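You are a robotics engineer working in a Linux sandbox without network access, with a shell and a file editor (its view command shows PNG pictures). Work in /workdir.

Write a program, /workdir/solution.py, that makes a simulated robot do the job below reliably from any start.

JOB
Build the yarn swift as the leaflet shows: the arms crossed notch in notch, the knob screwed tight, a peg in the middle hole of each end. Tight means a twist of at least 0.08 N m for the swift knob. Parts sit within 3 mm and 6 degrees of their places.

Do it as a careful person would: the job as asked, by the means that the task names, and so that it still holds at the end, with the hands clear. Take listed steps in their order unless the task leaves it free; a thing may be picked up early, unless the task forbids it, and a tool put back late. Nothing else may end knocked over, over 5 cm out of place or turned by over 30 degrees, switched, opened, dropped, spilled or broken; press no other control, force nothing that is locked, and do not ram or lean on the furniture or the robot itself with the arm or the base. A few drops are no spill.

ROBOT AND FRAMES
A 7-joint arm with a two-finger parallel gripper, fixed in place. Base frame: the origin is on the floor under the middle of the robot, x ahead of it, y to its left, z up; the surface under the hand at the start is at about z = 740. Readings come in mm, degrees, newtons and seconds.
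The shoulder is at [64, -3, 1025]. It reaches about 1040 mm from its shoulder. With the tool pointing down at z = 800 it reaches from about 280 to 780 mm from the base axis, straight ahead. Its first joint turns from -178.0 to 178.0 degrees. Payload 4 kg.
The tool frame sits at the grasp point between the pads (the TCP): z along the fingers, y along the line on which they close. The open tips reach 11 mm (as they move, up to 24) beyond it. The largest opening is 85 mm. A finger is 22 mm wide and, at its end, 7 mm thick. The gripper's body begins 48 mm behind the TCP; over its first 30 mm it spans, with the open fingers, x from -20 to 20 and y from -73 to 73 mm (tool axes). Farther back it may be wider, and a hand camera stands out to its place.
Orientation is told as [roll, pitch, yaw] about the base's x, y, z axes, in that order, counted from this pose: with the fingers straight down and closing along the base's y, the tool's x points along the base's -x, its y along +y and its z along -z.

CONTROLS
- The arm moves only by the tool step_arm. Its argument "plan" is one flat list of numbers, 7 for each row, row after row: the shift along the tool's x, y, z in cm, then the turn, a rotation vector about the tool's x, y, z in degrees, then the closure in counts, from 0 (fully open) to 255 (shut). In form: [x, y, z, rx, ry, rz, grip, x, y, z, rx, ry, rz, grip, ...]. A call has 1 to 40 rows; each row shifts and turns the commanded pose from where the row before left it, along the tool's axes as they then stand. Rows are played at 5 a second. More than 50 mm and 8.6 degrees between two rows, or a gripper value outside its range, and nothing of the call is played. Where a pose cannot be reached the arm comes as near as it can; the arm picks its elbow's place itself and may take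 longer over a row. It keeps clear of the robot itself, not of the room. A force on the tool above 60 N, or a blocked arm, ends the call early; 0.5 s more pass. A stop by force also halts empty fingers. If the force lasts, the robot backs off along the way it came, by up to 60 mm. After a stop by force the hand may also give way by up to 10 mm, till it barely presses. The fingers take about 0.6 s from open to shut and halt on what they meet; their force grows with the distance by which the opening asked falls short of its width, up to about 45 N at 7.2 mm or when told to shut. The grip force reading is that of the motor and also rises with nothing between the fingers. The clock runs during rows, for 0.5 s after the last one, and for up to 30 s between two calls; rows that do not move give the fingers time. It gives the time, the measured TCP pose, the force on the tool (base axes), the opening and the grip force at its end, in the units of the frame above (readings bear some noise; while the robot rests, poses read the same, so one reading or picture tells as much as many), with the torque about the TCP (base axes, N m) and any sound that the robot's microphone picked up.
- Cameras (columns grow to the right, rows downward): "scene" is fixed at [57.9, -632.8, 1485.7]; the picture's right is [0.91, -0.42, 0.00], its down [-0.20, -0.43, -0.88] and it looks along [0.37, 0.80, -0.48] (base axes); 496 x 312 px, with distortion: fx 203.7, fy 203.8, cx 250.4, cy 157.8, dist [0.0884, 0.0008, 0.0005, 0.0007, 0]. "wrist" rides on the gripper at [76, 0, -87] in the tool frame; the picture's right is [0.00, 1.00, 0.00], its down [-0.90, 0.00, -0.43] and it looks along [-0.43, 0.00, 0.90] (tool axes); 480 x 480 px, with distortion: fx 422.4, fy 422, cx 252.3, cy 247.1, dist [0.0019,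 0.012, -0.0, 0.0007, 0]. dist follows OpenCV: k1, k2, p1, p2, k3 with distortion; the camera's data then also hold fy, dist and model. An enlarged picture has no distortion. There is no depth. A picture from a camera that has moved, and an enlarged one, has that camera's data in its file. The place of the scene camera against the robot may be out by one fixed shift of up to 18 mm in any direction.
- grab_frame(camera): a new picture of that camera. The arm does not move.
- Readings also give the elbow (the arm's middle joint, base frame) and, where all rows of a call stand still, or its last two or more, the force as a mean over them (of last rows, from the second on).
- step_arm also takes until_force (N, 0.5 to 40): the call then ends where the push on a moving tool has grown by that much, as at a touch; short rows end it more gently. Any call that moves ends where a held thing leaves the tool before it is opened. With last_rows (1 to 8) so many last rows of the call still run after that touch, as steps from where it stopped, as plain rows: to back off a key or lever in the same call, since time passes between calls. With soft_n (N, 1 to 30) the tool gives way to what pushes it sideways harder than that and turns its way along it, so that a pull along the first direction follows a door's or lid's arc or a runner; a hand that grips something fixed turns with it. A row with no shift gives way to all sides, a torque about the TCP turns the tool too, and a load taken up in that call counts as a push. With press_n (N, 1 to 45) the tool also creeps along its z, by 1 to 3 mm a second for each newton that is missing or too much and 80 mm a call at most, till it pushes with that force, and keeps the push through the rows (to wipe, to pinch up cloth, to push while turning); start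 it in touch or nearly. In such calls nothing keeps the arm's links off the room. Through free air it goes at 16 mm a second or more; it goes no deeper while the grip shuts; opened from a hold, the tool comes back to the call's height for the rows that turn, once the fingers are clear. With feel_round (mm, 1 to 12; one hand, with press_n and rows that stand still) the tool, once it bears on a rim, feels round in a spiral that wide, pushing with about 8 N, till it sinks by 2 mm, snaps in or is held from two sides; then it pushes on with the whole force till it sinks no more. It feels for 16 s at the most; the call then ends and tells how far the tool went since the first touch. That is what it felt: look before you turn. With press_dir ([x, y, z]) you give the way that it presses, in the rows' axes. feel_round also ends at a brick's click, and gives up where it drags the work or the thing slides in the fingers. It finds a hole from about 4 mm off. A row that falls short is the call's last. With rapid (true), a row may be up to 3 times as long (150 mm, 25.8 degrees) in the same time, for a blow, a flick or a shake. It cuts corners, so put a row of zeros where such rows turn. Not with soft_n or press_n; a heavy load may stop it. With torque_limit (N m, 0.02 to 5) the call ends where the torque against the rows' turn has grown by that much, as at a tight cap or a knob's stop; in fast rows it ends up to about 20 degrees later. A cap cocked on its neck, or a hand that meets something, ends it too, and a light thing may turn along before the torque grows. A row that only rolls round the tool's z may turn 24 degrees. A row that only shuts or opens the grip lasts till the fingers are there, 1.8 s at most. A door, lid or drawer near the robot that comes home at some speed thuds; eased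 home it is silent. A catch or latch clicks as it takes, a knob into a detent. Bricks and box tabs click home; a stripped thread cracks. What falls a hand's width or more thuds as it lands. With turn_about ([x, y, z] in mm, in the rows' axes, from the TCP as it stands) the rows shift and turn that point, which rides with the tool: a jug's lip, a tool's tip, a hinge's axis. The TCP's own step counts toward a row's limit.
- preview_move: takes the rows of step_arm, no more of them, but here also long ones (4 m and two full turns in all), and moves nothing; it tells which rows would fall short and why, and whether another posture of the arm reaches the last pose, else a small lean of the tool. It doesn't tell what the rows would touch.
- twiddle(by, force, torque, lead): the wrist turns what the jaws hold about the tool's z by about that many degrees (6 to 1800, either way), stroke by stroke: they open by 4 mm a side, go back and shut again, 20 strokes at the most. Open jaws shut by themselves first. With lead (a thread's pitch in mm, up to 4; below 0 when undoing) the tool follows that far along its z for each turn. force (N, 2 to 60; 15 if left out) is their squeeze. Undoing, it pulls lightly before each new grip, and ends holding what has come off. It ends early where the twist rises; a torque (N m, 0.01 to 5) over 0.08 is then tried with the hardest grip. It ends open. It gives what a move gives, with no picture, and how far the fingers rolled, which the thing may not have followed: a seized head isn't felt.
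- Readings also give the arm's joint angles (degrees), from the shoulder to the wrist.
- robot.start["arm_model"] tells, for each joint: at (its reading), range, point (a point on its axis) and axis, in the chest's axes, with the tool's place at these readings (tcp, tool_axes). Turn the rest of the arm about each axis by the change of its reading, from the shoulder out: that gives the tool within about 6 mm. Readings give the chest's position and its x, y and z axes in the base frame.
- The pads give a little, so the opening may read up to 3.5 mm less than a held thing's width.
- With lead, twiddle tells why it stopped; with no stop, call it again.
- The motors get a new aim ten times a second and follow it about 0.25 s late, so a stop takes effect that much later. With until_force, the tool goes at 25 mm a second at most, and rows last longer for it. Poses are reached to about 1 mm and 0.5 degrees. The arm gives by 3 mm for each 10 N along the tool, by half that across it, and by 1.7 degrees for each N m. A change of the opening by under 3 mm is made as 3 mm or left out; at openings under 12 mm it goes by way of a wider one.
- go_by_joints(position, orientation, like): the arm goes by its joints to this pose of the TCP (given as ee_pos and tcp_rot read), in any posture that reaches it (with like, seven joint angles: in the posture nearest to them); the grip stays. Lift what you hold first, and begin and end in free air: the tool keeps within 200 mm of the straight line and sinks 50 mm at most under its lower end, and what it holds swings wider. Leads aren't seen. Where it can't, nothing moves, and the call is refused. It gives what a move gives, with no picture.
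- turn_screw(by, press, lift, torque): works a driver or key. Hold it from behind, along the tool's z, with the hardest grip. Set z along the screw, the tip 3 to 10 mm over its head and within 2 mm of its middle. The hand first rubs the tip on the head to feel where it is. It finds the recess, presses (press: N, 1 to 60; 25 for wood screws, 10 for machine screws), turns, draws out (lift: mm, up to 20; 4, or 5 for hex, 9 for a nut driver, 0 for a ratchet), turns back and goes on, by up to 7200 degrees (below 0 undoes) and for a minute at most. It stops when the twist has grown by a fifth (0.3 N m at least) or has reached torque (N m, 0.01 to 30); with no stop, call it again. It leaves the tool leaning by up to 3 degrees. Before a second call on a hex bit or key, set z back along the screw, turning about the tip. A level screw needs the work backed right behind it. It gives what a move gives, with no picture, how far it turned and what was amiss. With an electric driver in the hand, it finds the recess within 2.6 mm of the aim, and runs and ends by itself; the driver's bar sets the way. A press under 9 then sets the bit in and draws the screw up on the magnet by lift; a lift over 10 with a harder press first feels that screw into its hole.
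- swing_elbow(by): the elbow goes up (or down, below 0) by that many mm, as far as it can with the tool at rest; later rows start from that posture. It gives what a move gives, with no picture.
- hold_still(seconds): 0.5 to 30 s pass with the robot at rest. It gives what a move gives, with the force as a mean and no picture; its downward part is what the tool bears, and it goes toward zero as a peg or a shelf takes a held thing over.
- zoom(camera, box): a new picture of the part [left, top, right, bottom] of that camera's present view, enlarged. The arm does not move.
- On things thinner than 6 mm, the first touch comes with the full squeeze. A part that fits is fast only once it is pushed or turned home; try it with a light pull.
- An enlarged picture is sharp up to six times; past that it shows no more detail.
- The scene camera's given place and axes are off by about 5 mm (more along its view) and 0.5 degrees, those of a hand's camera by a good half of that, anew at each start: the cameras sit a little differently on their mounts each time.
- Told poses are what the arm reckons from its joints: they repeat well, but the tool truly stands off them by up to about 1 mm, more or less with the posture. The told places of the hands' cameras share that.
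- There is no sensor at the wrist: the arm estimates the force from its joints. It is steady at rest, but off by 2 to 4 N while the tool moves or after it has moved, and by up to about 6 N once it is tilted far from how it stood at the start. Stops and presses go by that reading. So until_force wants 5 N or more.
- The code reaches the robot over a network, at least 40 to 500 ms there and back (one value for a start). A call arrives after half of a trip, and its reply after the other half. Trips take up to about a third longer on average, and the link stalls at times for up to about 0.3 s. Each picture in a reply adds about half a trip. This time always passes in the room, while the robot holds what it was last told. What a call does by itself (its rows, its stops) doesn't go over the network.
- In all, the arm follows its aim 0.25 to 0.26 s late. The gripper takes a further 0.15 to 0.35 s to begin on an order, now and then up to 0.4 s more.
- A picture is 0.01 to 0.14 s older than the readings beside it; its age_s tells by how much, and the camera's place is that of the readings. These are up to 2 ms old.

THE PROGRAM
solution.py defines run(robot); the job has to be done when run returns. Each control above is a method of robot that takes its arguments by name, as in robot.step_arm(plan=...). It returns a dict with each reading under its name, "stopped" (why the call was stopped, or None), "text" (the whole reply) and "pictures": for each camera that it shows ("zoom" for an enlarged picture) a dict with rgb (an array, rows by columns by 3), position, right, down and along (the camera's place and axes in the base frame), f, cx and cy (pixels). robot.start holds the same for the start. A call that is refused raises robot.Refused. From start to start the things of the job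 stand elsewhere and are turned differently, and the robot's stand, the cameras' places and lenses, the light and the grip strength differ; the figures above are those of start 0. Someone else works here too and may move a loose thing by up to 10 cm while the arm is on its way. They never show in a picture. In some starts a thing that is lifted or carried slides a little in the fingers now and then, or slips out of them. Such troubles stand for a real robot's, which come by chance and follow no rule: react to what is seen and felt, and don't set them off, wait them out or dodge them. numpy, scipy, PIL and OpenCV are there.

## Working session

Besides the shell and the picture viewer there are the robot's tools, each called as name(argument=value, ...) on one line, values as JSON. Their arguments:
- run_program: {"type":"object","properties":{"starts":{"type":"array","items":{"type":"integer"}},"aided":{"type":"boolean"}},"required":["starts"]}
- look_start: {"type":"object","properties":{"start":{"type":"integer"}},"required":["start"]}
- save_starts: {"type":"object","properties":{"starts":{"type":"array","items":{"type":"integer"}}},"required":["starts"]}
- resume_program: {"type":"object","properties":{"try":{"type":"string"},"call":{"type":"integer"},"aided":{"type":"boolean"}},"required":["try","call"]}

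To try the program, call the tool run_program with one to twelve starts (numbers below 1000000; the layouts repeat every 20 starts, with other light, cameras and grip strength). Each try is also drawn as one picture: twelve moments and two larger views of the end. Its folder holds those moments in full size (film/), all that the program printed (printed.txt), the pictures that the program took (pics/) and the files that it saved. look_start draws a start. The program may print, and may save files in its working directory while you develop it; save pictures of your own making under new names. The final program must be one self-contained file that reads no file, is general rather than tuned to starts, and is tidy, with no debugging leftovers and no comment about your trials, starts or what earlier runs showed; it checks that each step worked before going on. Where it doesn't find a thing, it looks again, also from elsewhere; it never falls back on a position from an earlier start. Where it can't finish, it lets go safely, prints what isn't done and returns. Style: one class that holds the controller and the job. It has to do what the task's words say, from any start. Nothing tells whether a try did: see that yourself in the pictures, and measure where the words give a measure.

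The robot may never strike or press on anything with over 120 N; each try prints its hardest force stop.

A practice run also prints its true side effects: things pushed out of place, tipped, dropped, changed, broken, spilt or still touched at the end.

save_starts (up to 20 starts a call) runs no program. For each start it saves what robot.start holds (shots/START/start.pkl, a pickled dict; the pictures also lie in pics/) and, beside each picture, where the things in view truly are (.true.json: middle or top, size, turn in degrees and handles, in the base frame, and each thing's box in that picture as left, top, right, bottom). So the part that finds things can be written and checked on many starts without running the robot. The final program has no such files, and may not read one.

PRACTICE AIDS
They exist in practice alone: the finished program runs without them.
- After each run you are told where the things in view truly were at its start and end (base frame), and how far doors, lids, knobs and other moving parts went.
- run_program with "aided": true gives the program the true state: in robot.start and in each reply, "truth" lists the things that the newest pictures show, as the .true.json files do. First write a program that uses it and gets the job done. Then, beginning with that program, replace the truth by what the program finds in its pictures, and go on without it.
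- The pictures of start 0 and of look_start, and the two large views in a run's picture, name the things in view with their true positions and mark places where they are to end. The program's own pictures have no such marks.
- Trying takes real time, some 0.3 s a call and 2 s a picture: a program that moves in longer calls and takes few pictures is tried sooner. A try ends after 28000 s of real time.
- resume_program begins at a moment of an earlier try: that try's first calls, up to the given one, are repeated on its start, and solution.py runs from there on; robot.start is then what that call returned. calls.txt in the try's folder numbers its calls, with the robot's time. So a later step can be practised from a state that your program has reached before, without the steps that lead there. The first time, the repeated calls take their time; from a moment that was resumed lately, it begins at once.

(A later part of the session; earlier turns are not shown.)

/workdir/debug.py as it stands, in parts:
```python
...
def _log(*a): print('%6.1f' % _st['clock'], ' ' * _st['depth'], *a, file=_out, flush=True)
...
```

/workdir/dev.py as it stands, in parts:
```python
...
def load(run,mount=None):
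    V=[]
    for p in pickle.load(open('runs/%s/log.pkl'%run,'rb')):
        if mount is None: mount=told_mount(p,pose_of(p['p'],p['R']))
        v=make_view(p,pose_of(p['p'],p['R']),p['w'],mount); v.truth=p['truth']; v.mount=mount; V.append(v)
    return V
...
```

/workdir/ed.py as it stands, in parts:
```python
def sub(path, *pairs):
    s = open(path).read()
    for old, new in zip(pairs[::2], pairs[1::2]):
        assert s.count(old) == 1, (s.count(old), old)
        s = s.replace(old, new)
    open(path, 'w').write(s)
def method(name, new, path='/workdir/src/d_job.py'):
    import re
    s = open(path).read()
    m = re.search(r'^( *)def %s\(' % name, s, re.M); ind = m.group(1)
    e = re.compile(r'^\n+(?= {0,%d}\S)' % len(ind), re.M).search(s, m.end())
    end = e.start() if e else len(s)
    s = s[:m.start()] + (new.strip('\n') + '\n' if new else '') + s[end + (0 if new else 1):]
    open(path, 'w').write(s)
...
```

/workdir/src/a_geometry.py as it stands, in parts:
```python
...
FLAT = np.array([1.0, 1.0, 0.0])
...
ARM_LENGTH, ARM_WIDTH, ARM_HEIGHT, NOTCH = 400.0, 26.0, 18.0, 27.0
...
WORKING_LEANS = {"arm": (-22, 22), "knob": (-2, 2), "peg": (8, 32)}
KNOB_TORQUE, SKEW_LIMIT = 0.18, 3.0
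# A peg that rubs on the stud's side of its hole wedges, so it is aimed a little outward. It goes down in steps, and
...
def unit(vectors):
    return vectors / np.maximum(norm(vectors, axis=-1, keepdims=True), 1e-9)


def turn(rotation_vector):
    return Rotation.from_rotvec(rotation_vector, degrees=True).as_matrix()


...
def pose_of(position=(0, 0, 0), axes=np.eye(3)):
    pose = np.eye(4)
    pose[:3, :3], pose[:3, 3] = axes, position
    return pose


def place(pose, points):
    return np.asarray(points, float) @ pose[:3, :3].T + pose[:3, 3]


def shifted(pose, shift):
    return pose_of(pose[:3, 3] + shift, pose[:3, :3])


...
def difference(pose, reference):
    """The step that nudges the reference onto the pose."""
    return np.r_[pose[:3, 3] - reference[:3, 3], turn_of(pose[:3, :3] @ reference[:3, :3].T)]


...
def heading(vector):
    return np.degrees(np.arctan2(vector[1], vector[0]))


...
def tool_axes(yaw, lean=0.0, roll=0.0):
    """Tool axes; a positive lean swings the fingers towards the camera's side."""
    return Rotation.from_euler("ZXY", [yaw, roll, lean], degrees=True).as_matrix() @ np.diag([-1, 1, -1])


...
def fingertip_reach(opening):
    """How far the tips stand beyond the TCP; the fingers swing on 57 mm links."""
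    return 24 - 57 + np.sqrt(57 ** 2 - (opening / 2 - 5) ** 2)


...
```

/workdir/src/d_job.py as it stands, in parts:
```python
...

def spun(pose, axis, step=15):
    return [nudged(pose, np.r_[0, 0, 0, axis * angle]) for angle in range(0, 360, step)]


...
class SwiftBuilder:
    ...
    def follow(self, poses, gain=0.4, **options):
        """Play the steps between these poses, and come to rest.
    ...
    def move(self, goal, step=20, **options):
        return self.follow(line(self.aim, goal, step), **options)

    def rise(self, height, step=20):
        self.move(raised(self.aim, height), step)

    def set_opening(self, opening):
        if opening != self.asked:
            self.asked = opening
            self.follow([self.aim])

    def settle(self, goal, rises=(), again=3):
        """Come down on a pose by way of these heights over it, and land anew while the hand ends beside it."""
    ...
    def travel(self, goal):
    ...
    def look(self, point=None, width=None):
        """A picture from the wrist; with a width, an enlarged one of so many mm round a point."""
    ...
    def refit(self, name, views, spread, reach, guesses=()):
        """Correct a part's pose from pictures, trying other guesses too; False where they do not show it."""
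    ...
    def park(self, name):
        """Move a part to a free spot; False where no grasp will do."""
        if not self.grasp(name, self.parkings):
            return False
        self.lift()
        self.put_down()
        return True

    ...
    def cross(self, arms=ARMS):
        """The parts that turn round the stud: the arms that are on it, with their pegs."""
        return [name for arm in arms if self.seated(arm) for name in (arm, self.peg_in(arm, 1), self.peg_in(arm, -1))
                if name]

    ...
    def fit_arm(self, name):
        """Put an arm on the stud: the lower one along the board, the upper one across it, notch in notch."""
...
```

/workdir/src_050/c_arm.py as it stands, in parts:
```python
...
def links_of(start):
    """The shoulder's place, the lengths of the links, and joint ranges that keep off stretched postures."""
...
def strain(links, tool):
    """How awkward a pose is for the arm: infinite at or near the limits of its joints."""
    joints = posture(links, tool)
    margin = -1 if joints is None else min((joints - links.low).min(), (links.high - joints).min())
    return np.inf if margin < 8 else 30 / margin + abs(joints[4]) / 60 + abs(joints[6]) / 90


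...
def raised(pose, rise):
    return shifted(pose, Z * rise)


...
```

```bash
cd /workdir && sed -n 620,1120p src/d_job.py
```

```text
        spots = [spot for roll in rolls for spot in self.free_spots(name, level @ turn(X * roll))]
        return [raised(spot, max(0, 2 - self.room(spot @ inv(pose) @ tool, OPENINGS[kind], name)[1])) for spot in spots]

    def put_down(self):
        """Set the held part down on a free spot of the board."""
        name = self.held
        goal = self.delivery(name, self.tool, self.parkings(name, self.tool))
        if goal is None:
            raise RuntimeError(f"there is no place for the {name}")
        self.travel(raised(goal @ inv(self.in_hand), 35))
        self.check_hold([self.look()])
        goal = onto_axis(self.parts[name], goal) @ inv(self.in_hand)
        if self.feel_to(raised(goal, 3), 3, 6):
            self.settle(goal, again=1)
        view = self.release(30)
        if self.refit(name, [view], (3, 3, 1, 2, 2, 2), 4) and angle_between(self.top_side(name), Z) < 5:
            self.lay(name, [view])
        else:
            self.find(name)

    def park(self, name):
        """Move a part to a free spot; False where no grasp will do."""
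        if not self.grasp(name, self.parkings):
            return False
        self.lift()
        self.put_down()
        return True

    def drag(self, name, way):
        """Pull an arm along the board by any part of it that the fingers can get at; False where there is none."""
        if not self.grasp(name, lambda *_: [shifted(self.parts[name], SLIDE * way)]):
            return False
        self.feel_to(shifted(self.aim, SLIDE * way + Z), limit=12)
        self.release()
        self.look_round()
        return True

    def shove(self, name, way):
        """Push a part along with the shut fingertips; False where there is no room for that."""
        kind, pose = kind_of(name), self.parts[name]
        points = place(pose, SURFACES[kind])
        rear = points[points @ way < (points @ way).min() + 2].mean(axis=0)
        for yaw, lean in product((0, 180), (0, 20, -20)):
            axes = tool_axes(heading(way) + yaw, lean)
            start = pose_of(rear - 19 * way - fingertip_reach(0) * axes[:, 2] + Z * abs(lean) / 8, axes)
            path = line(start, shifted(start, (SLIDE + 8) * way), 10)
            rooms = np.array([self.room(tool, 0, name) for tool in path])
            if self.accessible(start, 0, 1.5) and passable(self.links, path) and rooms.min() > 1.5:
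                break
        else:
            return False
        self.handled = name
        self.set_opening(0)
        self.travel(raised(start, HOVER))
        self.settle(raised(start, 25), again=1)
        if self.feel_to(start):
            self.feel_to(path[-1], limit=12)
            self.move(shifted(self.aim, -5 * way), 5)
        self.rise(HOVER)
        self.set_opening(WIDE_OPEN)
        self.parts[name] = shifted(pose, way * max(0, way @ (self.tool - start)[:3, 3] - 3))
        self.look_round()
        return True

    def clear_ways(self, name):
        """The directions in which a part can be pushed without running into anything or off the board."""
        kind, pose = kind_of(name), self.parts[name]
        along = pose[:3, 0 if kind == "arm" else 2]
        ways = [direction(heading(along) + angle) for angle in range(0, 360, 45)]

        def room(part):
            points = place(part, SURFACES[kind])
            gaps = [gap_of(kind, part, *other) for other in self.others(name)]
            inside = -box_distance(np.c_[BOARD_EDGES, [-500, 500]][None], place(inv(self.board), points)).max()
            return np.minimum([min(gaps), inside, (points[:, 2] - self.ground(points)).min()], 1)

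        return [way for way in ways if all((room(shifted(pose, step * way)) > room(pose) - 2.5).all()
                                           for step in np.linspace(0, SLIDE, 5))]

    def elbow_room(self, name):
        """The most room that the hand has at any grasp by which a part can be lifted."""
        return max((min(self.room(raised(tool, rise), OPENINGS[kind_of(name)], name)[0] for rise in (0, 20, 45))
                    for tool in self.grasps(name) if balanced(self.parts[name], tool)), default=-100)

    def uncover(self, name):
        """Make room for the hand at a part: set a loose part aside, turn the cross, or slide a part along."""
        def within_reach(parts):
            twin = self.supposing(parts)
            return twin.plan(name, twin.parkings) is not None

        fixed = [name, "foot", *self.cross()] + ["knob"] * self.tight
        gaps = {other: gap_of(kind_of(name), self.parts[name], kind_of(other), pose)
                for other, pose in self.parts.items() if other not in fixed}
        for other, gap in gaps.items():
            if gap < 100 and within_reach({key: self.parts[key] for key in self.parts if key != other}):
                if self.park(other):
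                    return
        for angle in (20, -20, 32, -32, 45, -45) if self.cross() else ():
            if within_reach(self.turned_cross(angle)) and self.turn_cross(angle):
                return
        room = self.elbow_room(name)
        slides = [(self.supposing({**self.parts, mover: shifted(self.parts[mover], SLIDE * way)}).elbow_room(name) - room,
                   mover, way) for mover in [name] + [other for other in gaps if gaps[other] < 35]
                  for way in self.clear_ways(mover)]
        slides.sort(key=lambda slide: -slide[0])
        if any(gain > 3 and (self.drag if mover in ARMS else self.shove)(mover, way) for gain, mover, way in slides):
            return
        # Of two arms that lie side by side, one is pushed out lengthwise, so that its end can be gripped.
        if not any(mover in ARMS and abs(way @ self.parts[mover][:3, 0]) > 0.9 and self.shove(mover, way)
                   for _, mover, way in slides):
            raise LookupError(f"the {name} is out of the hand's reach")

    def take(self, name, goals):
        """Grasp a part so that it can be brought to one of its goals, first righting or uncovering it if need be."""
        def workable(_, tool):
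            (x, y, z), (least, most) = self.top_side(name) @ tool[:3, :3], WORKING_LEANS[kind_of(name)]
            square = abs(y) < 0.1 and least < np.degrees(np.arctan2(x, -z)) < most
            return goals(tool) if square and balanced(self.parts[name], tool) else []

        for _ in range(8):
            if self.grasp(name, workable):
                return
            if not self.park(name):
                self.uncover(name)
        raise RuntimeError(f"the {name} cannot be held as it must")

    def fetch(self, name, goals):
        """Pick a part up, and tell the goal to bring it to."""
        self.take(name, goals)
        self.lift()
        goal = self.delivery(name, self.tool, goals(self.tool))
        if goal is None:
            raise RuntimeError(f"the {name} cannot be brought to its place")
        return goal

    # ------------------------------------------------------------ the swift

    def seat(self, name):
        """Where an arm or the knob belongs: centred on the part under it."""
        if name == "knob":
            return pose_of(self.parts["foot"][:3, 3] * FLAT + Z * (self.floor + KNOB_SEAT))
        if name == "lower arm":
            under, axes = self.parts["foot"], self.board[:3, :3]
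        else:
            under = self.parts["lower arm"]
            axes = turn(Z * (heading(under[:3, 0]) + 90)) @ turn(X * 180)
        return pose_of(under[:3, 3] * FLAT + Z * (self.floor + WASHER_TOP + ARM_HEIGHT / 2), axes)

    def seated(self, name):
        if not {name, "foot", "lower arm"} <= self.parts.keys():
            return False
        pose, seat = self.parts[name], self.seat(name)
        crossed = name != "upper arm" or self.seated("lower arm") and abs(pose[:3, 0] @ seat[:3, 1]) < 0.1
        return norm(pose[:3, 3] - seat[:3, 3]) < 3 and angle_between(pose[:3, 2], seat[:3, 2]) < 6 and crossed

    def skew(self, name):
        """How far an arm is turned from the board's direction."""
        return wrap(2 * (heading(self.parts[name][:3, 0]) - heading(self.board[:3, 0]))) / 2

    def hole(self, arm, end):
        """Where a peg belongs in a middle hole."""
        return pose_of(place(self.parts[arm], X * end * MIDDLE_HOLE) * FLAT
                       + Z * (self.floor + WASHER_TOP + ARM_HEIGHT - PIN_LENGTH))

    def peg_in(self, arm, end):
        """The peg that stands in a middle hole, if there is one."""
        if not self.seated(arm):
            return None
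        hole = self.hole(arm, end)
        return next((name for name in PEGS if name in self.parts and norm(self.parts[name][:3, 3] - hole[:3, 3]) < 5
                     and angle_between(self.parts[name][:3, 2], hole[:3, 2]) < 6), None)

    def cross(self, arms=ARMS):
        """The parts that turn round the stud: the arms that are on it, with their pegs."""
        return [name for arm in arms if self.seated(arm) for name in (arm, self.peg_in(arm, 1), self.peg_in(arm, -1))
                if name]

    def turned_cross(self, *angles):
        """Where all the parts would be with the cross turned by an angle, or by one for each arm."""
        turned = {name: orbited(self.parts[name], self.parts["foot"][:3, 3], angle)
                  for arm, angle in zip(ARMS, 2 * angles) for name in self.cross([arm])}
        return {**self.parts, **turned}

    def track_cross(self, arm, views, reach, turns=(0,)):
        """Follow the turn of the cross by one of its arms. Gives that arm as seen, tipped or not; None if it is not."""
        pose = self.parts[arm]
        found = max((fit(views, "arm", orbited(pose, pose[:3, 3], angle), (1, 1, 0.05, 1.5, 1.5, 3), reach, self.others(arm))
                     for angle in turns), key=lambda found: found.score * (found.amount > 12))
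        if found.score < GOOD_FIT or found.amount <= 12:
            return None
        lags = [wrap(4 * (heading(found.pose[:3, 0]) - heading(self.parts.get(name, pose)[:3, 0]))) / 4 for name in ARMS]
        self.parts = self.turned_cross(*[lag - (name != arm) * np.clip(lag, -NOTCH_PLAY, NOTCH_PLAY)
                                         for name, lag in zip(ARMS, lags)])
        return found.pose

    def turn_cross(self, angle):
        """Lead the cross round between loosely open fingers; False where there is no room for that."""
        before, members, centre = self.parts, self.cross(), self.parts["foot"][:3, 3]
        loose = [(kind_of(name), pose) for name, pose in before.items() if name not in ("foot", *members)
                 and norm((pose[:3, 3] - centre) * FLAT) > 5]
        arms = [name for name in members if name in ARMS]
        stages = [self.supposing(self.turned_cross(share * angle)) for share in np.linspace(0, 1, 7)]
        gaps = [min((gap_of("arm", stage.parts[arm], *other) for arm, other in product(arms, loose)), default=100)
                for stage in stages]
        if min(gaps) < min(gaps[0], 4) - 1:
            return False
        choices = [(arm, pose_of(place(before[arm], 85 * end * X) + 17 * Z, tool_axes(heading(before[arm][:3, 0]) + yaw)))
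                   for arm, end, yaw in product(arms, (1, -1), (0, 180))]
        for arm, tool in sorted(choices, key=lambda choice: strain(self.links, choice[1])):
            arc = [orbited(tool, centre, step) for step in np.linspace(0, angle + np.copysign(1.3, angle), 3 + int(abs(angle)))]
            if passable(self.links, arc) and all(stage.accessible(orbited(tool, centre, share * angle), OPENINGS["arm"], 5)
                                                 for share, stage in zip(np.linspace(0, 1, 7), stages)):
                break
        else:
            return False
        self.set_opening(OPENINGS["arm"])
        self.travel(raised(tool, HOVER))
        if not self.feel_to(tool):
            raise RuntimeError(f"something is in the way beside the {arm}")
        self.set_opening(ARM_WIDTH + 4)
        self.follow([self.aim] + arc, until_force=10)
        self.set_opening(OPENINGS["arm"])
        self.rise(HOVER)
        self.parts = self.turned_cross(angle)
        if self.track_cross(arm, [self.look()], 8, (0, 4, -4)) is None:
            raise RuntimeError("the cross did not turn as it should")
        return True

    # ------------------------------------------------------------ the job

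    def make_way(self):
        """Move the knob aside if the cross would cover it."""
        reach = np.abs(place(inv(self.seat("lower arm")), self.parts["knob"][:3, 3])[:2])
        if reach.min() < 55 and reach.max() < ARM_LENGTH / 2 + 50:
            self.park("knob")

    def sight_stud(self):
        """Measure the held part, the foot, and the arm that is to be crossed, from just beside the stud."""
        view = self.look()
        self.check_hold([view])
        if not self.refit("foot", [view], (1.5, 1.5, 0.02, 0.02, 0.02, 0.01), 3):
            raise RuntimeError("the foot is not where it was")
        if self.held == "upper arm":
            turned = [self.turned_cross(angle)["lower arm"] for angle in (3, -3)]
            if not self.refit("lower arm", [view], (1.5, 1.5, 0.02, 0.02, 0.02, 1), 3, turned):
                raise RuntimeError("the lower arm is not where it was")

    def fit_arm(self, name):
        """Put an arm on the stud: the lower one along the board, the upper one across it, notch in notch."""
        def goals(_=None):
            return spun(self.seat(name), Z, 180)

        def seating(rise):
            return raised(min(goals(), key=lambda goal: gap_between(goal, chosen)[1]) @ inv(self.in_hand), rise)

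        def above(rise):
            return self.tool[2, 3] > seating(rise)[2, 3]

        chosen, stud = self.fetch(name, goals), STUD_TOP - WASHER_TOP
        for _ in range(4):
            beside = 45 * seating(0)[:3, 1] * FLAT
            self.travel(shifted(seating(stud + 20), beside * np.sign(beside @ (self.tool - seating(0))[:3, 3])))
            self.sight_stud()
            self.travel(seating(stud + 16))
            self.settle(seating(stud + 2), (5, 2.5))
            self.feel_to(seating(0.3), 1.5, 6)
            # The arm may catch on the stud's tip, on its shoulder and on the edges of the notch.
            for _ in range(3):
                if above(3):
                    self.follow([self.aim] * 2, press_n=6, feel_round=2)
            if not above(ARM_HEIGHT / 2 + 3):
                break
            self.rise(seating(stud + 20)[2, 3] - self.tool[2, 3], 3)
        else:
            raise RuntimeError(f"the {name} does not go on the stud")
        view = self.release()
        guesses = [raised(onto_axis(self.parts[name], self.seat(name)), rise) for rise in (0, ARM_HEIGHT / 2)]
        if not (self.refit(name, [view], (1.5, 1.5, 2, 1, 1, 1.5), 3, guesses) and self.seated(name)):
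            raise RuntimeError(f"the {name} does not sit on the stud")
        self.parts[name] = onto_axis(self.parts[name], self.seat(name))
        self.refit(name, [view], (1, 1, 0.02, 0.02, 0.02, 1), 2)
        self.handled = None

    def roll(self, angle, **options):
        return self.follow([self.aim @ pose_of(axes=turn(Z * share * angle))
                            for share in np.linspace(0, 1, 2 + abs(angle) // 12)], **options)

    def start_thread(self):
        """Bring the held knob onto the stud, turn it back and then forward; False where its thread does not take."""
        axes = tool_axes(heading(self.links.shoulder - self.seat("knob")[:3, 3]) + 30)

        def seating(rise):
            return pose_of(self.seat("knob")[:3, 3] + Z * rise - axes @ self.in_hand[:3, 3], axes)

        stud = STUD_TOP - KNOB_SEAT
        self.travel(shifted(seating(stud + 25), -45 * axes[:, 0]))
        self.sight_stud()
        if angle_between(self.in_hand[:3, 2], -Z) > 2.5 or norm(self.in_hand[:2, 3]) > 1.5:
            return False
        self.travel(seating(stud + 16))
        self.settle(seating(stud + 2), (5, 2.5))
        self.feel_to(seating(stud - 4), 1, 6)
        self.follow([self.aim] * 3, press_n=4)
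        self.roll(-120, press_n=4)
        self.roll(280, press_n=4)
        return self.tool[2, 3] < seating(stud - 3.5)[2, 3] or not self.feel_to(raised(self.aim, 25), 2)

    def tighten(self):
        """Screw the knob down till the twist rises, centring the hand on it between the turns."""
        self.held = None
        for _ in range(8):
            left = self.parts["knob"][2, 3] - self.seat("knob")[2, 3]
            angle = float(np.clip(left / THREAD_PITCH * 360 + 180, 360, 720))
            stopped = self.note(self.robot.twiddle(by=angle, force=15, torque=KNOB_TORQUE, lead=THREAD_PITCH))
            self.set_opening(OPENINGS["knob"])
            guesses = [raised(self.seat("knob"), max(0, left - drop)) for drop in (0, 2.5, 5)]
            if not self.refit("knob", [self.look()], (1, 1, 3, 0.1, 0.1, 0.01), 3, guesses):
                break
            if stopped and "torque" in stopped and self.seated("knob"):
                self.tight = True
                break
            self.settle(pose_of(self.parts["knob"][:3, 3] + Z * KNOB_HEIGHT, tool_axes(tool_angles(self.tool[:3, :3])[0])))
        self.rise(HOVER)
        if not self.tight:
            raise RuntimeError("the knob did not come tight")
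        self.handled = None

    def fit_knob(self):
        """Start the knob on the thread, unless it is on it already, and tighten it."""
        def goals(_):
            return spun(onto_axis(self.parts["knob"], self.seat("knob")), Z, 90)

        for _ in range(5):
            offset = (self.parts["knob"] - self.seat("knob"))[:3, 3]
            if norm(offset * FLAT) < 3 and offset[2] < STUD_TOP - KNOB_SEAT - 3:
                self.parts["knob"] = raised(self.seat("knob"), offset[2])
                self.take("knob", goals)
                return self.tighten()
            self.fetch("knob", goals)
            if self.start_thread():
                return self.tighten()
            self.put_down()
        raise RuntimeError("the knob does not go on the stud")

    def spare_peg(self):
        """A peg that is in no hole yet: one that stands if there is one, and the nearest to the foot."""
        spare = [name for name in PEGS if name not in self.cross()]
        if not self.parts.keys() & spare:
            self.find(spare[0])
        return min(self.parts.keys() & spare, key=lambda name: (
            tilt_of(self.parts[name]) > 18, norm((self.parts[name] - self.parts["foot"])[:2, 3])))

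    def sight_hole(self, arm, end, reach, turns=(0,)):
        """Measure the held peg and the mouth of its hole in the same pictures."""
        mouth = place(self.hole(arm, end), Z * PIN_LENGTH)
        views = [self.look(), self.look(mouth, 115)]
        self.check_hold(views)
        seen = self.track_cross(arm, views, reach, turns)
        if seen is None:
            raise RuntimeError(f"the {arm} is not where it was")
        return place(seen, (end * MIDDLE_HOLE, 0, np.copysign(ARM_HEIGHT / 2, seen[2, 2])))

    def lower_peg(self, arm, end, entry):
        """Step the held peg down from the pose that has it at the mouth of its hole; False where it has to start anew.

        A peg that rubs tips the cross too lightly to be felt, so the hand stops to look after each step. Its aim
        follows the mean of the misses, since chasing each one would make the joints hunt.
        """
        depth, outset, levels = PEG_DEPTH - 11 * PEG_STEP, PEG_OUTSET, []
        self.move(raised(entry, PEG_STEP - depth), 5)
        for count in range(1, 24):
            self.move(raised(entry, -depth), gain=0)
            mouth = self.sight_hole(arm, end, 3, (0, 1.5, -1.5))
            outward = unit((mouth - self.parts[arm][:3, 3]) * FLAT)
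            miss = self.parts[self.held][:3, 3] - (mouth + outset * outward - depth * Z)
            if depth < 0:
                levels.append(mouth[2])
            if depth < 0 and count > 2 and norm(miss * FLAT) > 1.5:
                break
            if depth > 0 and mouth[2] < np.median(levels) - TIP_LIMIT:
                depth -= 2 * PEG_STEP
                self.move(raised(entry, -depth), 1, gain=0)
                entry, outset = shifted(entry, PEG_OUTSET * outward), outset + PEG_OUTSET
            elif depth >= PEG_DEPTH:
                return True
            entry = shifted(entry, -np.clip(miss, -1, 1) / min(count + 0.5, 7))
            depth += PEG_STEP
        self.move(raised(entry, PEG_DEPTH), 1)
        return False

    def insert_peg(self, arm, end, goal):
        """Bring the held peg upright over its hole, and lower it in."""
        def entry():
            return onto_axis(tool @ self.in_hand, pose_of(mouth)) @ inv(self.in_hand)

        tool, mouth = goal @ inv(self.in_hand), place(self.hole(arm, end), Z * PIN_LENGTH)
        for _ in range(4):
            self.travel(raised(entry(), 20))
            mouth = self.sight_hole(arm, end, 8, (0, 3, -3))
            if self.lower_peg(arm, end, entry()):
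                return
        raise RuntimeError(f"the {self.held} does not go into its hole")

    def fit_peg(self, arm, end):
        """Stand a peg in a middle hole. The camera sees best with the hand across the arm, next best in line with it."""
        def goals(tool):
            upright = onto_axis(self.parts[name], self.hole(arm, end))
            angle = heading(self.parts[arm][:3, 0]) - heading((upright @ inv(self.parts[name]) @ tool)[:3, 1])
            ways = spun(orbited(upright, upright[:3, 3], angle), Z, 90)
            return ways[::2] if self.delivery(name, tool, ways[::2]) is not None else ways[1::2]

        name = self.spare_peg()
        goal = self.fetch(name, goals)
        self.insert_peg(arm, end, goal)
        view = self.release()
        self.track_cross(arm, [view], 5)
        self.parts[name] = self.hole(arm, end)
        if not self.refit(name, [view], (2, 2, 3, 2, 2, 0.01), 4) or self.peg_in(arm, end) != name:
            raise RuntimeError(f"the {name} does not stand in its hole")
        self.parts[name], self.handled = self.hole(arm, end), None
        if self.heard_fall:
            raise RuntimeError("something was heard to fall")

    def square_cross(self):
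        """Turn the cross back to the board's direction if it has been spun."""
        for _ in range(4):
            skew = self.skew("lower arm")
            if abs(skew) < SKEW_LIMIT or not self.turn_cross(np.clip(-skew, -45, 45)):
                return

    def undone(self):
        """What the job still lacks, by what was last seen."""
        lacks = [f"the {name} is not on the stud" for name in ARMS if not self.seated(name)]
        if not (self.tight and self.seated("knob")):
            lacks.append("the knob is not tight")
        if self.seated("lower arm") and abs(self.skew("lower arm")) > SKEW_LIMIT + 1:
            lacks.append("the cross stands askew")
        empty = sum(not self.peg_in(*hole) for hole in HOLES)
        return lacks + [f"no peg stands in {empty} of the middle holes"] * (empty > 0)

    def build(self):
        """Take the leaflet's steps in their order, leaving out those that are done."""
        if not self.surveyed:
            self.survey()
        for name in ("foot", *ARMS, "knob"):
            if name not in self.parts:
                self.find(name)
        if not self.seated("lower arm"):
            self.make_way()
        for name in ARMS:
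            if not self.seated(name):
                self.fit_arm(name)
        if not (self.tight and self.seated("knob")):
            self.fit_knob()
        self.square_cross()
        # The far hole, which is the hardest to see, comes first; that next to the bench's edge comes last.
        for hole in sorted(HOLES, key=lambda hole: -place(inv(self.board), self.hole(*hole)[:3, 3])[1]):
            if not self.peg_in(*hole):
                self.fit_peg(*hole)
        self.square_cross()
        self.look_round()

    def let_go(self):
        """Set down whatever is held, and rise clear with the hand open."""
        try:
            if self.held:
                self.put_down()
        except (RuntimeError, LookupError):
            if self.held:
                self.feel_to(raised(self.tool, -self.room(self.tool, self.opening, self.held, self.in_hand)[1]))
        self.held = None
        self.set_opening(max(self.opening, OPENINGS["peg"]))
        self.unwind()
        self.set_opening(WIDE_OPEN)

    def run(self):
        self.unwind()
        troubled = False
        for _ in range(12):
            try:
                if troubled:
                    self.let_go()
                    if self.surveyed:
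                        self.look_round()
                troubled = False
                self.build()
                if not self.undone():
                    break
            except (RuntimeError, self.robot.Refused) as trouble:
                print(f"Trying again, as {trouble}.")
                troubled = True
            except LookupError as trouble:
                print(f"Giving up, as {trouble}.")
                break
        self.let_go()
        lacks = self.undone()
        print("Not done: " + "; ".join(lacks) + "." if lacks else "The swift is built.")


def run(robot):
    SwiftBuilder(robot).run()
```

```bash
cd /workdir && cat dev.py | head -40; cat build.sh; cat state.py | cut -c1-200 | head -20; cat debug.py | head -70; cat ed.py
```

```text
import pickle,glob,sys,time
exec(open('src/a_geometry.py').read()+open('src/b_vision.py').read())
np.set_printoptions(precision=2,suppress=True,linewidth=200)
X0=np.array([1.84,-0.1,-2.19,-0.41,0.06,0.27])
def load(run,mount=None):
    V=[]
    for p in pickle.load(open('runs/%s/log.pkl'%run,'rb')):
        if mount is None: mount=told_mount(p,pose_of(p['p'],p['R']))
        v=make_view(p,pose_of(p['p'],p['R']),p['w'],mount); v.truth=p['truth']; v.mount=mount; V.append(v)
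    return V
def tpose(t):
    c=np.array(t['centre']); R=turn(Z*t['yaw'])
    if 'arm' in t['name']: return 'arm',pose_of(c,R@turn(X*180*(t['tilt']>90)))
    k=t['name'].split()[1]; return k,pose_of(c-Z*PROFILES[k][-1,1]/2,R)
def things(v): return [tpose(t) for t in v.truth if t['name'].startswith('swift')]
def draw(v,items,s=2,hand=False,crop=None,others=()):
    im=cv2.resize(np.uint8(v.rgb)[:,:,::-1],None,fx=s,fy=s,interpolation=cv2.INTER_CUBIC)
    for k,P in items:
        e=outline(k,place(inv(P),v.camera[:3,3])); pts=place(P,e[:,:3]); h=hidden(v,pts,others)
        for q,hh in zip(project(v,pts),h): cv2.circle(im,tuple(np.int32(np.round(((q+.5)*s-.5)*8))),8,(255,0,255) if hh else (0,255,0),-1,cv2.LINE_AA,3)
    if hand:
        for b in v.hand[:8]:
            q=project(v,place(v.tool,box_corners([b]))); cv2.polylines(im,[cv2.convexHull(np.int32(q*s))],True,(0,255,255),1)
    if crop is not None:
        c=np.int32(project(v,crop[0])*s); r=crop[1]; im=cv2.copyMakeBorder(im,r,r,r,r,0)[c[1]:c[1]+2*r,c[0]:c[0]+2*r]
    return im
def sheet(ims,cols,f='v/t1.png'):
    h=max(i.shape[0] for i in ims);w=max(i.shape[1] for i in ims); ims=[cv2.copyMakeBorder(i,0,h-i.shape[0],0,w-i.shape[1],0) for i in ims]
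    while len(ims)%cols: ims.append(ims[0]*0)
    cv2.imwrite(f,np.vstack([np.hstack(ims[k:k+cols]) for k in range(0,len(ims),cols)]))
def loadv(run):
    d=pickle.load(open(glob.glob('runs/%s*/views.pkl'%run)[0],'rb')); V=[]
    for p in d['views']:
        v=make_view(dict(p['picture'],rgb=cv2.imdecode(p['picture']['rgb'],1)),p['tool'],p['opening'],p['mount']); v.__dict__.update({k:p[k] for k in p if k not in('picture','tool')}); V.append(v)
    return V
def show(v,s=1.3,**k):
    items=[(kind_of(n),p) for n,p in v.parts.items()]
    im=draw(v,[],s=s)
    for n,(kk,P) in enumerate(items):
        e=outline(kk,place(inv(P),v.camera[:3,3])); pts=place(P,e[:,:3]); h=hidden(v,pts,items[:n]+items[n+1:])
#!/bin/bash
# build.sh [final] | build.sh [hookfile]
cd /workdir
if [ "$1" = final ]; then cat src/[a-d]_*.py > solution.py; else cat src/[a-d]_*.py $1 debug.py > solution.py; fi
python -m pyflakes solution.py 2>/dev/null | head; python -c "import solution"
STATE = b'gASVTQsAAAAAAAB9lCiMBXBhcnRzlH2UKIwEZm9vdJSMFm51bXB5Ll9jb3JlLm11bHRpYXJyYXmUjAxfcmVjb25zdHJ1Y3SUk5SMBW51bXB5lIwHbmRhcnJheZSTlEsAhZRDAWKUh5RSlChLAUsESwSGlGgHjAVkdHlwZZSTlIwCZjiUiYiHlFKUKEsDjA


# ================================================================ development wrapper
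import pickle as _pk, time as _tm, traceback as _tb
np.set_printoptions(precision=2, suppress=True, linewidth=220)
_out = open('log.txt', 'w'); _views = []; _st = {'depth': 0, 'clock': 0, 'truth': None, 'n': 0}
def _log(*a): print('%6.1f' % _st['clock'], ' ' * _st['depth'], *a, file=_out, flush=True)
def _fmt(x):
    if isinstance(x, np.ndarray) and x.shape == (4, 4): return '<%s|%s>' % (' '.join('%.1f' % v for v in x[:3, 3]), ' '.join('%.1f' % v for v in tool_angles(x[:3, :3])))
    if isinstance(x, (str, int, float, bool, np.bool_)) or x is None: return str(x)
    return '.'
def _part(p): return '%s ax %s h %.1f' % (p[:3, 3], p[:3, 2] * 57.3, heading(p[:3, 0]))
def _truth(name, p):
    k = kind_of(name); m = place(p, MIDDLES[k])
    T = [t for t in _st['truth'] or [] if 'swift ' + k == t['name']]
    if not T: return ''
    t = min(T, key=lambda t: norm(m - t['centre']) + (5 * abs(t['tilt'] - tilt_of(p)) / 180))
    return 'err %s tilt %s yaw %s' % ((m - t['centre']).round(1), t['tilt'], t['yaw'])
def _wrap(n):
    f = getattr(SwiftBuilder, n)
    def g(self, *a, **k):
        _log(n, *[_fmt(x) for x in a]); _st['depth'] += 1
        try: r = f(self, *a, **k)
        except Exception as e:
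            _st['depth'] -= 1
            if not getattr(e, '_seen', 0): _log('!!', n, repr(e), '' if isinstance(e, (RuntimeError,)) else _tb.format_exc()); e._seen = 1
            raise
        _st['depth'] -= 1
        if n in ('feel_to', 'settle'): _log('  =', r, difference(self.tool, a[0]), 'F', self.force)
        elif n == 'check_hold': _log('  in hand', self.in_hand[:3, 3], self.in_hand[:3, 2] * 57.3, 'sc %.2f' % _st['fit'].score, 'w', self.opening, _truth(self.held, self.parts[self.held]))
        elif n == 'calibrate_camera': _log('  mount', self.mount[:3, 3], self.floor)
        elif n in ('confirm', 'refit'): _log('  =', r, 'sc %.2f n %.0f' % (_st['fit'].score, _st['fit'].amount), *([_part(self.parts[a[0]]), _truth(a[0], self.parts[a[0]])] if a[0] in self.parts else []))
        elif n == 'sight_hole':
            u = unit((r - self.parts[a[0]][:3, 3]) * FLAT); d = self.parts[self.held][:3, 3] - r
            _log('  PEG rel r %.2f t %.2f z %.2f mouth z %.2f sc %.2f' % (d @ u, d @ np.cross(Z, u), d[2], r[2] - self.floor - 58, _st['fit'].score), [min(t['tilt'], 180 - t['tilt']) for t in _st['truth'] or [] if t['name'] == 'swift arm'])
        elif r is not None: _log('  =', _fmt(r))
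        return r
    setattr(SwiftBuilder, n, g)
for _n in ('survey find confirm find_pegs calibrate_camera look_round grasp plan lift release put_down park fit_arm fit_knob fit_peg start_thread tighten '
           'drag shove sight_hole insert_peg lower_peg uncover turn_cross take feel_to settle check_hold refit unwind let_go').split() + globals().get('MORE', []):
    if hasattr(SwiftBuilder, _n): _wrap(_n)
_fit = fit
def fit(*a, **k):
    r = _fit(*a, **k); _st['fit'] = r; return r
_rough = SwiftBuilder.rough_fits
def _r(self, name, views, guesses):
    r = _rough(self, name, views, guesses)
    if r: _st['fit'] = r[0]; _log('rough', name, len(views), ' '.join('%.2f' % f.score for f in r[:4]), _part(r[0].pose))
    return r
SwiftBuilder.rough_fits = _r
_note = SwiftBuilder.note
def _n2(self, reply):
    _st['clock'] = reply.get('clock', 0); _st['truth'] = reply.get('truth') or _st['truth']
    if reply.get('stopped') or reply.get('heard'): _log('STOP', (reply.get('stopped') or '').split(';')[0], reply.get('heard'), reply['ee_pos'], reply['ft_force'], reply.get('fingers rolled', ''))
    if _st['clock'] > globals().get('LIMIT', 1500): raise SystemError('too long')
    return _note(self, reply)
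SwiftBuilder.note = _n2
def _look(self, point=None, width=None):
    if width is None: d = self.robot.grab_frame(camera='wrist'); p = d['pictures']['wrist']
    else:
        whole = make_view(self.robot.start["pictures"]["wrist"], self.tool, self.opening, self.mount)
        d = self.robot.zoom(camera='wrist', box=box_round(whole, point, width)); p = d['pictures']['zoom']
    _st['truth'] = d.get('truth') or _st['truth']
    _views.append(dict(picture=dict(p, rgb=cv2.imencode('.png', np.uint8(p['rgb']))[1]), tool=self.tool, opening=self.opening, mount=self.mount, parts=dict(self.parts), held=self.held,
                       in_hand=self.in_hand, truth=_st['truth'], floor=self.floor, board=self.board, block=self.block, tight=self.tight, clock=_st['clock']))
    _log('LOOK', len(_views) - 1, _fmt(self.tool), width or '')
    return make_view(p, self.tool, self.opening, self.mount)
SwiftBuilder.look = _look
def run(robot):
    try:
def sub(path, *pairs):
    s = open(path).read()
    for old, new in zip(pairs[::2], pairs[1::2]):
        assert s.count(old) == 1, (s.count(old), old)
        s = s.replace(old, new)
    open(path, 'w').write(s)
def method(name, new, path='/workdir/src/d_job.py'):
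    import re
    s = open(path).read()
    m = re.search(r'^( *)def %s\(' % name, s, re.M); ind = m.group(1)
    e = re.compile(r'^\n+(?= {0,%d}\S)' % len(ind), re.M).search(s, m.end())
    end = e.start() if e else len(s)
    s = s[:m.start()] + (new.strip('\n') + '\n' if new else '') + s[end + (0 if new else 1):]
    open(path, 'w').write(s)
J = '/workdir/src/d_job.py'
```

```bash
cd /workdir && cat > t8.py <<'E'
import pickle,json,glob,numpy as np
exec(open('src/a_geometry.py').read()); exec(open('src/c_arm.py').read())
np.set_printoptions(precision=0,suppress=True,linewidth=200)
for s in range(20):
    st=pickle.load(open(f'shots/{s}/start.pkl','rb')); L=links_of(st)
    t=[x for f in glob.glob(f'shots/{s}/pics/*.true.json') for x in (lambda d: d if isinstance(d,list) else d.get('things',d))(json.load(open(f)))]
    if s==0: print(t[0], L)
    g=lambda n:next(x for x in t if x['name']==n)
    k='centre' if 'centre' in t[0] else 'middle'
    f=np.array(g('swift foot')[k]); a=np.array(g('yarn swift project board')[k])
    B=pose_of(f*FLAT+Z*749,turn(Z*(heading(f-a)-90)))
    print(s,place(inv(B),L.shoulder),round(heading(f-a)),[place(inv(B),x[k])[:2] for x in t if x['name'] in('swift arm','swift knob')][:3])
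E
python t8.py 2>&1 | cut -c1-260
```

```text
{'name': 'swift arm', 'centre': [501.0, 162.0, 758.0], 'size': [400.0, 26.0, 18.0], 'yaw': -45.0, 'tilt': 0, 'foot_top_z': [749.0, 767.0], 'box': [-1, 181, 220, 399]} namespace(shoulder=array([  60.,    0., 1025.]), low=array([-175., -126., -175.,   14., -175.
Traceback (most recent call last):
  File "/workdir/t8.py", line 10, in <module>
    f=np.array(g('swift foot')[k]); a=np.array(g('yarn swift project board')[k])
               ~^^^^^^^^^^^^^^
  File "/workdir/t8.py", line 8, in <lambda>
    g=lambda n:next(x for x in t if x['name']==n)
               ~~~~^^^^^^^^^^^^^^^^^^^^^^^^^^^^^^
StopIteration
```

```bash
cd /workdir && cat > t8.py <<'E'
import pickle,json,glob,numpy as np
exec(open('src/a_geometry.py').read()); exec(open('src/c_arm.py').read())
np.set_printoptions(precision=0,suppress=True,linewidth=200)
for s in range(20):
    st=pickle.load(open(f'shots/{s}/start.pkl','rb')); L=links_of(st)
    t=[x for f in glob.glob(f'shots/{s}/pics/*.true.json') for x in (lambda d: d if isinstance(d,list) else d.get('things',d))(json.load(open(f)))]
    if s==0: print(L.lengths,L.low,L.high)
    F=[x for x in t if x['name']=='swift foot']
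    if not F: continue
    f=np.array(F[0]['centre'])
    B=pose_of(f*FLAT+Z*749,turn(Z*-45))
    print(s,place(inv(B),L.shoulder),end=' ')
    ok=[]
    for y in (-100,-130,-160):
      for hd in (0,20,-20,35,-35):
        for sg in (1,-1):
          n=0
          for x in (-60,0,60,120):
            for yaw in (0,180):
              P=B@pose_of((x,y,12),turn(Z*hd)@turn(X*sg*62))
              T=P@pose_of(Z*27,tool_axes(yaw))
              n+=np.isfinite(strain(L,T)) and np.isfinite(strain(L,raised(T,70)))
          if n: ok.append((y,hd,sg,n))
    print(len(ok),ok[:14] if s<3 else '')
E
python t8.py 2>&1 | cut -c1-360
```

```text
[421. 314. 310.] [-175. -126. -175.   14. -175.    6. -175.] [175. 126. 175. 145. 175. 117. 175.]
1 [ -97. -547.  276.] 8 [(-100, 20, 1, np.int64(4)), (-100, 35, 1, np.int64(8)), (-130, 20, 1, np.int64(4)), (-130, 35, 1, np.int64(6)), (-130, 35, -1, np.int64(2)), (-160, 20, 1, np.int64(2)), (-160, 35, 1, np.int64(6)), (-160, 35, -1, np.int64(6))]
2 [ -47. -596.  276.] 8 [(-100, 20, 1, np.int64(4)), (-100, 35, 1, np.int64(8)), (-100, -35, 1, np.int64(2)), (-130, 20, 1, np.int64(2)), (-130, 35, 1, np.int64(6)), (-130, -35, 1, np.int64(2)), (-160, 20, 1, np.int64(2)), (-160, 35, 1, np.int64(6))]
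3 [   3. -646.  276.] 11 
4 [-148. -546.  276.] 10 
6 [-147. -496.  276.] 11 
7 [-197. -596.  276.] 11 
8 [ -47. -547.  276.] 7 
9 [ -98. -597.  276.] 8 
10 [-147. -497.  276.] 11 
11 [-147. -597.  276.] 9 
12 [ -97. -547.  276.] 8 
13 [ -97. -547.  276.] 8 
14 [-147. -597.  276.] 9 
15 [ -97. -496.  276.] 11 
18 [   3. -646.  276.] 11 
```

```bash
cd /workdir && for f in runs/0*/log.txt; do grep -H -m1 "slipped out" $f | sed 's/runs.//; s/.log.txt//' | cut -c1-130; done; ls runs | wc -l; for f in runs/0*/printed.txt; do echo -n "$(basename $(dirname $f)):$(tail -1 $f | cut -c1-9) "; done | fold -w 220
```

```text
024_start3: 234.7  !! fit_arm RuntimeError('the upper arm slipped out of the fingers') 
031_start3: 111.9  !! fit_arm RuntimeError('the lower arm slipped out of the fingers') 
031_start7: 113.7  !! fit_arm RuntimeError('the lower arm slipped out of the fingers') 
036_start3: 199.4    !! feel_to RuntimeError('the upper arm slipped out of the fingers') 
039_start7: 599.7   !! insert_peg RuntimeError('the second peg slipped out of the fingers') 
051_start17: 292.1  !! fit_arm RuntimeError('the lower arm slipped out of the fingers') 
054_start17: 508.5     !! put_down RuntimeError('the lower arm slipped out of the fingers') 
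104
003_start0:go [338.9 004_start0:jump [800 005_start0:     swif 006_start0:     swif 007_start0:     swif 008_start0:     swif 009_start0:     swif 010_start0:     swif 011_start0:     swif 012_start0:Refused:  013_start1
:     swif 013_start11:     swif 013_start14:     swif 013_start15:     swif 013_start17:     swif 013_start18:     swif 013_start2:     swif 013_start3:     swif 013_start4:     swif 013_start5:     swif 013_start6:    
 swif 013_start7:     swif 014_start0:     swif 015_start0:h=3 [729. 016_start0: 017_start0: 018_start1: 018_start2:IndexErro 018_start3: 018_start4: 019_start1: 019_start10: 019_start2: 019_start3:IndexErro 019_start4: 
019_start5: 019_start6: 019_start7:IndexErro 019_start8: 019_start9: 020_start0:Not done: 021_start0: 022_start0: 023_start0:CRASH 024_start1:The swift 024_start2:Not done: 024_start3:Not done: 024_start4:The swift 025_s
tart1: 026_start1: 027_start1: 028_start1: 029_start1: 030_start1: 031_start2:CRASH 031_start3:Not done: 031_start5:The swift 031_start6:The swift 031_start7:The swift 031_start8:The swift 032_start2: 033_start2: 034_sta
rt2: 035_start2: 036_start2:The swift 036_start3:CRASH 036_start6:The swift 036_start8:The swift 037_start8: 038_start1:The swift 038_start10:The swift 038_start3:The swift 038_start4:The swift 038_start8:The swift 038_s
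tart9:The swift 039_start0:The swift 039_start11:Not done: 039_start12:The swift 039_start13:Not done: 039_start5:The swift 039_start7:The swift 040_start11:CRASH 041_start11:38 568.0  042_start11:wait 567. 043_start11: 
044_start11: 045_start11: 046_start11: 047_start11: 048_start11: 049_start11: 050_start11: 051_start14:Not done: 051_start15:The swift 051_start16:The swift 051_start17:Not done: 051_start18:The swift 051_start19:Not don
e: 052_start17: 053_start17: 054_start17:Not done: 055_start17:CRASH 056_start15: 
```

```bash
cd /workdir && for r in 024_start3 031_start3 031_start7 036_start3 051_start17 054_start17 031_start2; do echo "== $r"; n=$(grep -n -m1 "slipped out\|arm does not" runs/$r/log.txt | cut -d: -f1); sed -n "$((n-4)),$((n))p" runs/$r/log.txt | cut -c1-170;  sed -n "$((n)),$((n+140))p" runs/$r/log.txt | grep -A12 "confirm .* arm" | grep "= True sc" | head -2 | cut -c1-170; done
```

```text
== 024_start3
 233.2    LOOK 32 <415.5 319.3 799.8|-45.1 -0.1 0.0>
 233.2    check_hold .
 233.2      in hand [32.36  0.25 17.33] [ 0.09  0.1  57.3 ] sc 0.69 w 25.9 err [-2.1  2.4 -0.6] tilt 0 yaw -45.0
 234.7   STOP stopped in row 4: the held thing left the tool None [415.3, 319.2, 839.0] [1.2, -0.7, -0.3] 
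 234.7  !! fit_arm RuntimeError('the upper arm slipped out of the fingers') 
 268.4       = True sc 0.94 n 308 [396.85 339.67 757.51] ax [ 0.  -0.  57.3] h 134.9 err [-0.1 -0.3 -0.5] tilt 0 yaw -45.0
 268.4      = True sc 0.94 n 308 [396.85 339.67 757.51] ax [ 0.  -0.  57.3] h 134.9 err [-0.1 -0.3 -0.5] tilt 0 yaw -45.0
== 031_start3
 110.1    LOOK 19 <417.8 316.0 800.1|-44.9 -0.1 0.1>
 110.1    check_hold .
 110.1      in hand [32.22 -0.03 16.88] [  0.21   0.12 -57.3 ] sc 0.92 w 25.9 err [ 0.  -0.3  0.2] tilt 0 yaw -45.0
 111.9   STOP stopped in row 6: the held thing left the tool None [446.7, 345.9, 829.6] [-0.3, 1.2, -0.4] 
 111.9  !! fit_arm RuntimeError('the lower arm slipped out of the fingers') 
 302.1      = True sc 0.71 n 83 [436.3  376.73 822.89] ax [ 39.26  40.22 -11.16] h 135.3 err [ 1.3 -2.3 64.9] tilt 180 yaw -45.0
== 031_start7
 111.8    LOOK 18 <489.8 137.5 800.0|137.7 -0.3 0.3>
 111.8    check_hold .
 111.8      in hand [31.82  0.15 16.94] [  0.08   0.27 -57.3 ] sc 0.91 w 26.0 err [ 0.1 -0.  -0.1] tilt 0 yaw -43.0
 113.7   STOP stopped in row 3: the held thing left the tool None [495.3, 146.2, 816.1] [1.7, 1.4, 0.1] 
 113.7  !! fit_arm RuntimeError('the lower arm slipped out of the fingers') 
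 156.1       = True sc 0.94 n 301 [512.72 117.58 758.02] ax [ 0.01 -0.01 57.3 ] h 137.6 err [-0.3 -0.4  0. ] tilt 0 yaw -43.0
 156.1      = True sc 0.94 n 301 [512.72 117.58 758.02] ax [ 0.01 -0.01 57.3 ] h 137.6 err [-0.3 -0.4  0. ] tilt 0 yaw -43.0
== 036_start3
 197.4      = True
 197.4   lift
 197.4    feel_to <458.3 356.5 800.5|-44.8 -0.0 0.2>
 199.4     STOP stopped in row 7: the held thing left the tool None [458.0, 356.3, 801.3] [-0.8, -0.3, 0.0] 
 199.4    !! feel_to RuntimeError('the upper arm slipped out of the fingers') 
 240.8       = True sc 0.96 n 287 [434.88 377.62 758.36] ax [  0.   -0.  -57.3] h 135.3 err [-0.1 -0.4  0.4] tilt 180 yaw -45.0
 240.8      = True sc 0.96 n 287 [434.88 377.62 758.36] ax [  0.   -0.  -57.3] h 135.3 err [-0.1 -0.4  0.4] tilt 180 yaw -45.0
== 051_start17
 214.0   feel_to <528.9 303.4 831.7|135.1 -1.4 0.1> 1.5 6
 217.2    STOP stopped in row 13: the force on the tool changed by as much as was asked None [529.2, 303.6, 839.6] [-0.3, 1.2, 1.4] 
 218.7    STOP stopped in row 5: the force on the tool changed by as much as was asked None [528.9, 303.7, 839.5] [-0.3, 0.8, 1.8] 
 218.7     = False [-0.04  0.26  7.78 -0.    0.06  0.05] F [-0.3, 0.8, 1.8]
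 220.9  !! fit_arm RuntimeError('the lower arm does not go on the stud') 
 271.8       = True sc 0.92 n 268 [465.69 126.11 757.98] ax [ 0.  -0.  57.3] h 134.9 err [ 0.7 -0.9 -0. ] tilt 0 yaw -45.0
 271.8      = True sc 0.92 n 268 [465.69 126.11 757.98] ax [ 0.  -0.  57.3] h 134.9 err [ 0.7 -0.9 -0. ] tilt 0 yaw -45.0
== 054_start17
 506.1      check_hold .
 506.1        in hand [187.96  -0.07  22.04] [-1.43 -0.15 57.28] sc 0.82 w 26.0 err [-0.4 -0.7  8.1] tilt 175 yaw -45.0
 506.1     put_down
 508.5      STOP stopped in row 4: the held thing left the tool None [622.1, 89.1, 855.7] [0.3, 0.4, 1.4] 
 508.5     !! put_down RuntimeError('the lower arm slipped out of the fingers') 
 550.9      = True sc 0.89 n 257 [490.64 220.56 757.98] ax [ -3.28  -3.45 -57.1 ] h 135.0 err [-0.4 -0.4 -0. ] tilt 180 yaw -45.0
 644.7          = True sc 0.91 n 230 [428.29 158.22 769.45] ax [ 10.49  14.4  -54.46] h 136.6 err [0.3 0.2 0.5] tilt 162 yaw -43.0
== 031_start2sed: invalid option -- '4'
Usage: sed [OPTION]... {script-only-if-no-other-script} [input-file]...

  -n, --quiet, --silent
                 suppress automatic printing of pattern space
      --debug
                 annotate program execution
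  -e script, --expression=script
                 add the script to the commands to be executed
  -f script-file, --file=script-file
                 add the contents of script-file to the commands to be executed
  --follow-symlinks
                 follow symlinks when processing in place
  -i[SUFFIX], --in-place[=SUFFIX]
                 edit files in place (makes backup if SUFFIX supplied)
  -l N, --line-length=N
                 specify the desired line-wrap length for the 'l' command
  --posix
                 disable all GNU extensions.
  -E, -r, --regexp-extended
                 use extended regular expressions in the script
                 (for portability use POSIX -E).
  -s, --separate
                 consider files as separate rather than as a single,
                 continuous long stream.
      --sandbox
                 operate in sandbox mode (disable e/r/w commands).
  -u, --unbuffered
                 load minimal amounts of data from the input files and flush
                 the output buffers more often
  -z, --null-data
                 separate lines by NUL characters
      --help     display this help and exit
      --version  output version information and exit

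If no -e, --expression, -f, or --file option is given, then the first
non-option argument is taken as the sed script to interpret.  All
remaining arguments are names of input files; if no input files are
specified, then the standard input is read.

GNU sed home page: <https://www.gnu.org/software/sed/>.
General help using GNU software: <https://www.gnu.org/gethelp/>.
sed: -e expression #1, char 6: invalid usage of line address 0
```

```bash
cd /workdir && cp -r src src_056 && cat > e1.py <<'E'
from ed import *
method('orbited','''
def orbited(pose, centre, angle, axis=Z):
    """The pose turned about a line through a point."""
    return pose_of(centre, turn(axis * angle)) @ pose_of(-centre) @ pose
''')
sub(J,'''def spun(pose''','''def section_of(pose):
    """The width and the height of an arm as it lies."""
    return (ARM_WIDTH, ARM_HEIGHT) if abs(pose[2, 2]) > 0.7 else (ARM_HEIGHT, ARM_WIDTH)


def tipping(pose, way, offset, yaw):
    """Tool poses that tilt a lying arm onto its long edge, those that then hook it over, and its pose after that."""
    (width, height), axis = section_of(pose), np.cross(Z, way)
    edge = pose[:3, 3] + way * width / 2 - Z * height / 2
    fingertip = pose_of(edge + offset * axis - way * width + Z * (height - TIPPING_BITE))
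    grip = pose_of(fingertip[:3, 3] + way * width / 2 + Z * fingertip_reach(width), tool_axes(heading(axis) + yaw))
    tilting = [orbited(grip, edge, angle, axis) for angle in np.linspace(0, TIPPING_TILT, 8)]
    arc = [orbited(fingertip, edge, angle, axis)[:3, 3]
           for angle in np.linspace(TIPPING_TILT, heading((height, width)) + 18, 10)]
    loose = shifted(tilting[-1], turn(axis * TIPPING_TILT) @ way * TIPPING_SLACK / 2)
    hooking = [shifted(loose, point - arc[0]) for point in arc]
    return tilting, hooking + [hooking[-1] @ pose_of(-back * Z) for back in (8, 16, 30)], orbited(pose, edge, 90, axis)


def spun(pose''')
sub('/workdir/src/a_geometry.py','''KNOB_TORQUE, SKEW''','''# To roll an arm over, the fingertips take it this deep, tilt it this far, and then open by this much.
TIPPING_BITE, TIPPING_TILT, TIPPING_SLACK = 7.0, 35.0, 4.0
KNOB_TORQUE, SKEW''')
E
PYTHONPATH=. python e1.py && cat > h_x.py <<'E'
LIMIT=5000
def TT(b):
    d=b.robot.grab_frame(camera='wrist'); _st['truth']=d.get('truth') or _st['truth']
    return min((t for t in d['truth'] if t['name']=='swift arm'),key=lambda t:norm(t['centre']-b.parts['upper arm'][:3,3]))
def HOOK(b):
    global TIPPING_BITE,TIPPING_TILT,TIPPING_SLACK
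    name='upper arm'; b.fit_arm('lower arm'); b.rise(30)
    for k,par in enumerate([(7,35,4),(7,35,4),(7,35,4),(7,35,4),(6,40,4),(6,40,4),(8,30,4),(8,30,4),(6,35,5),(6,35,5),(7,25,4),(7,25,4)]):
        TIPPING_BITE,TIPPING_TILT,TIPPING_SLACK=par
        p=b.parts[name]; w,h=section_of(p)
        way=unit(np.cross(Z,p[:3,0])); way*=np.sign(way@b.board[:3,1])*(1 if place(inv(b.board),p[:3,3])[1]<-145 else -1)
        best=None
        for off,yaw in product((32,-32,60,-60),(0,180)):
            a,c,end=tipping(p,way,off,yaw)
            s=max(strain(b.links,t) for t in a+c+[raised(a[0],70)])
            if best is None or s<best[0]: best=s,a,c,end
        s,a,c,end=best
        if not np.isfinite(s):
            _log('RES unreachable',way); b.park(name); continue
        b.set_opening(w+16); b.travel(raised(a[0],60)); b.settle(a[0],(10,4)); b.set_opening(0); o=b.opening
        r=b.follow([b.aim]+a[1:]); f=b.force; e=difference(b.tool,a[-1])
        b.set_opening(w+TIPPING_SLACK); o2=b.opening
        r2=b.follow([b.aim]+c); f2=b.force
        b.set_opening(48); b.move(raised(a[0],80)); t=TT(b); _log('RES',k,par,w,'%.1f'%s,o,o2,r,f,e,r2,f2,t['centre'],t['yaw'],t['tilt'])
        if (abs(t['tilt']-90)<45)==(w==26): b.parts[name]=end
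        b.parts[name]=shifted(b.parts[name],way*(way@(t['centre']-b.parts[name][:3,3])))
        b.refit(name,[b.look()],(2,2,.02,.02,.02,2),3)
    return True
E
./build.sh "state.py h_x.py"
```

```text
(no output)
```

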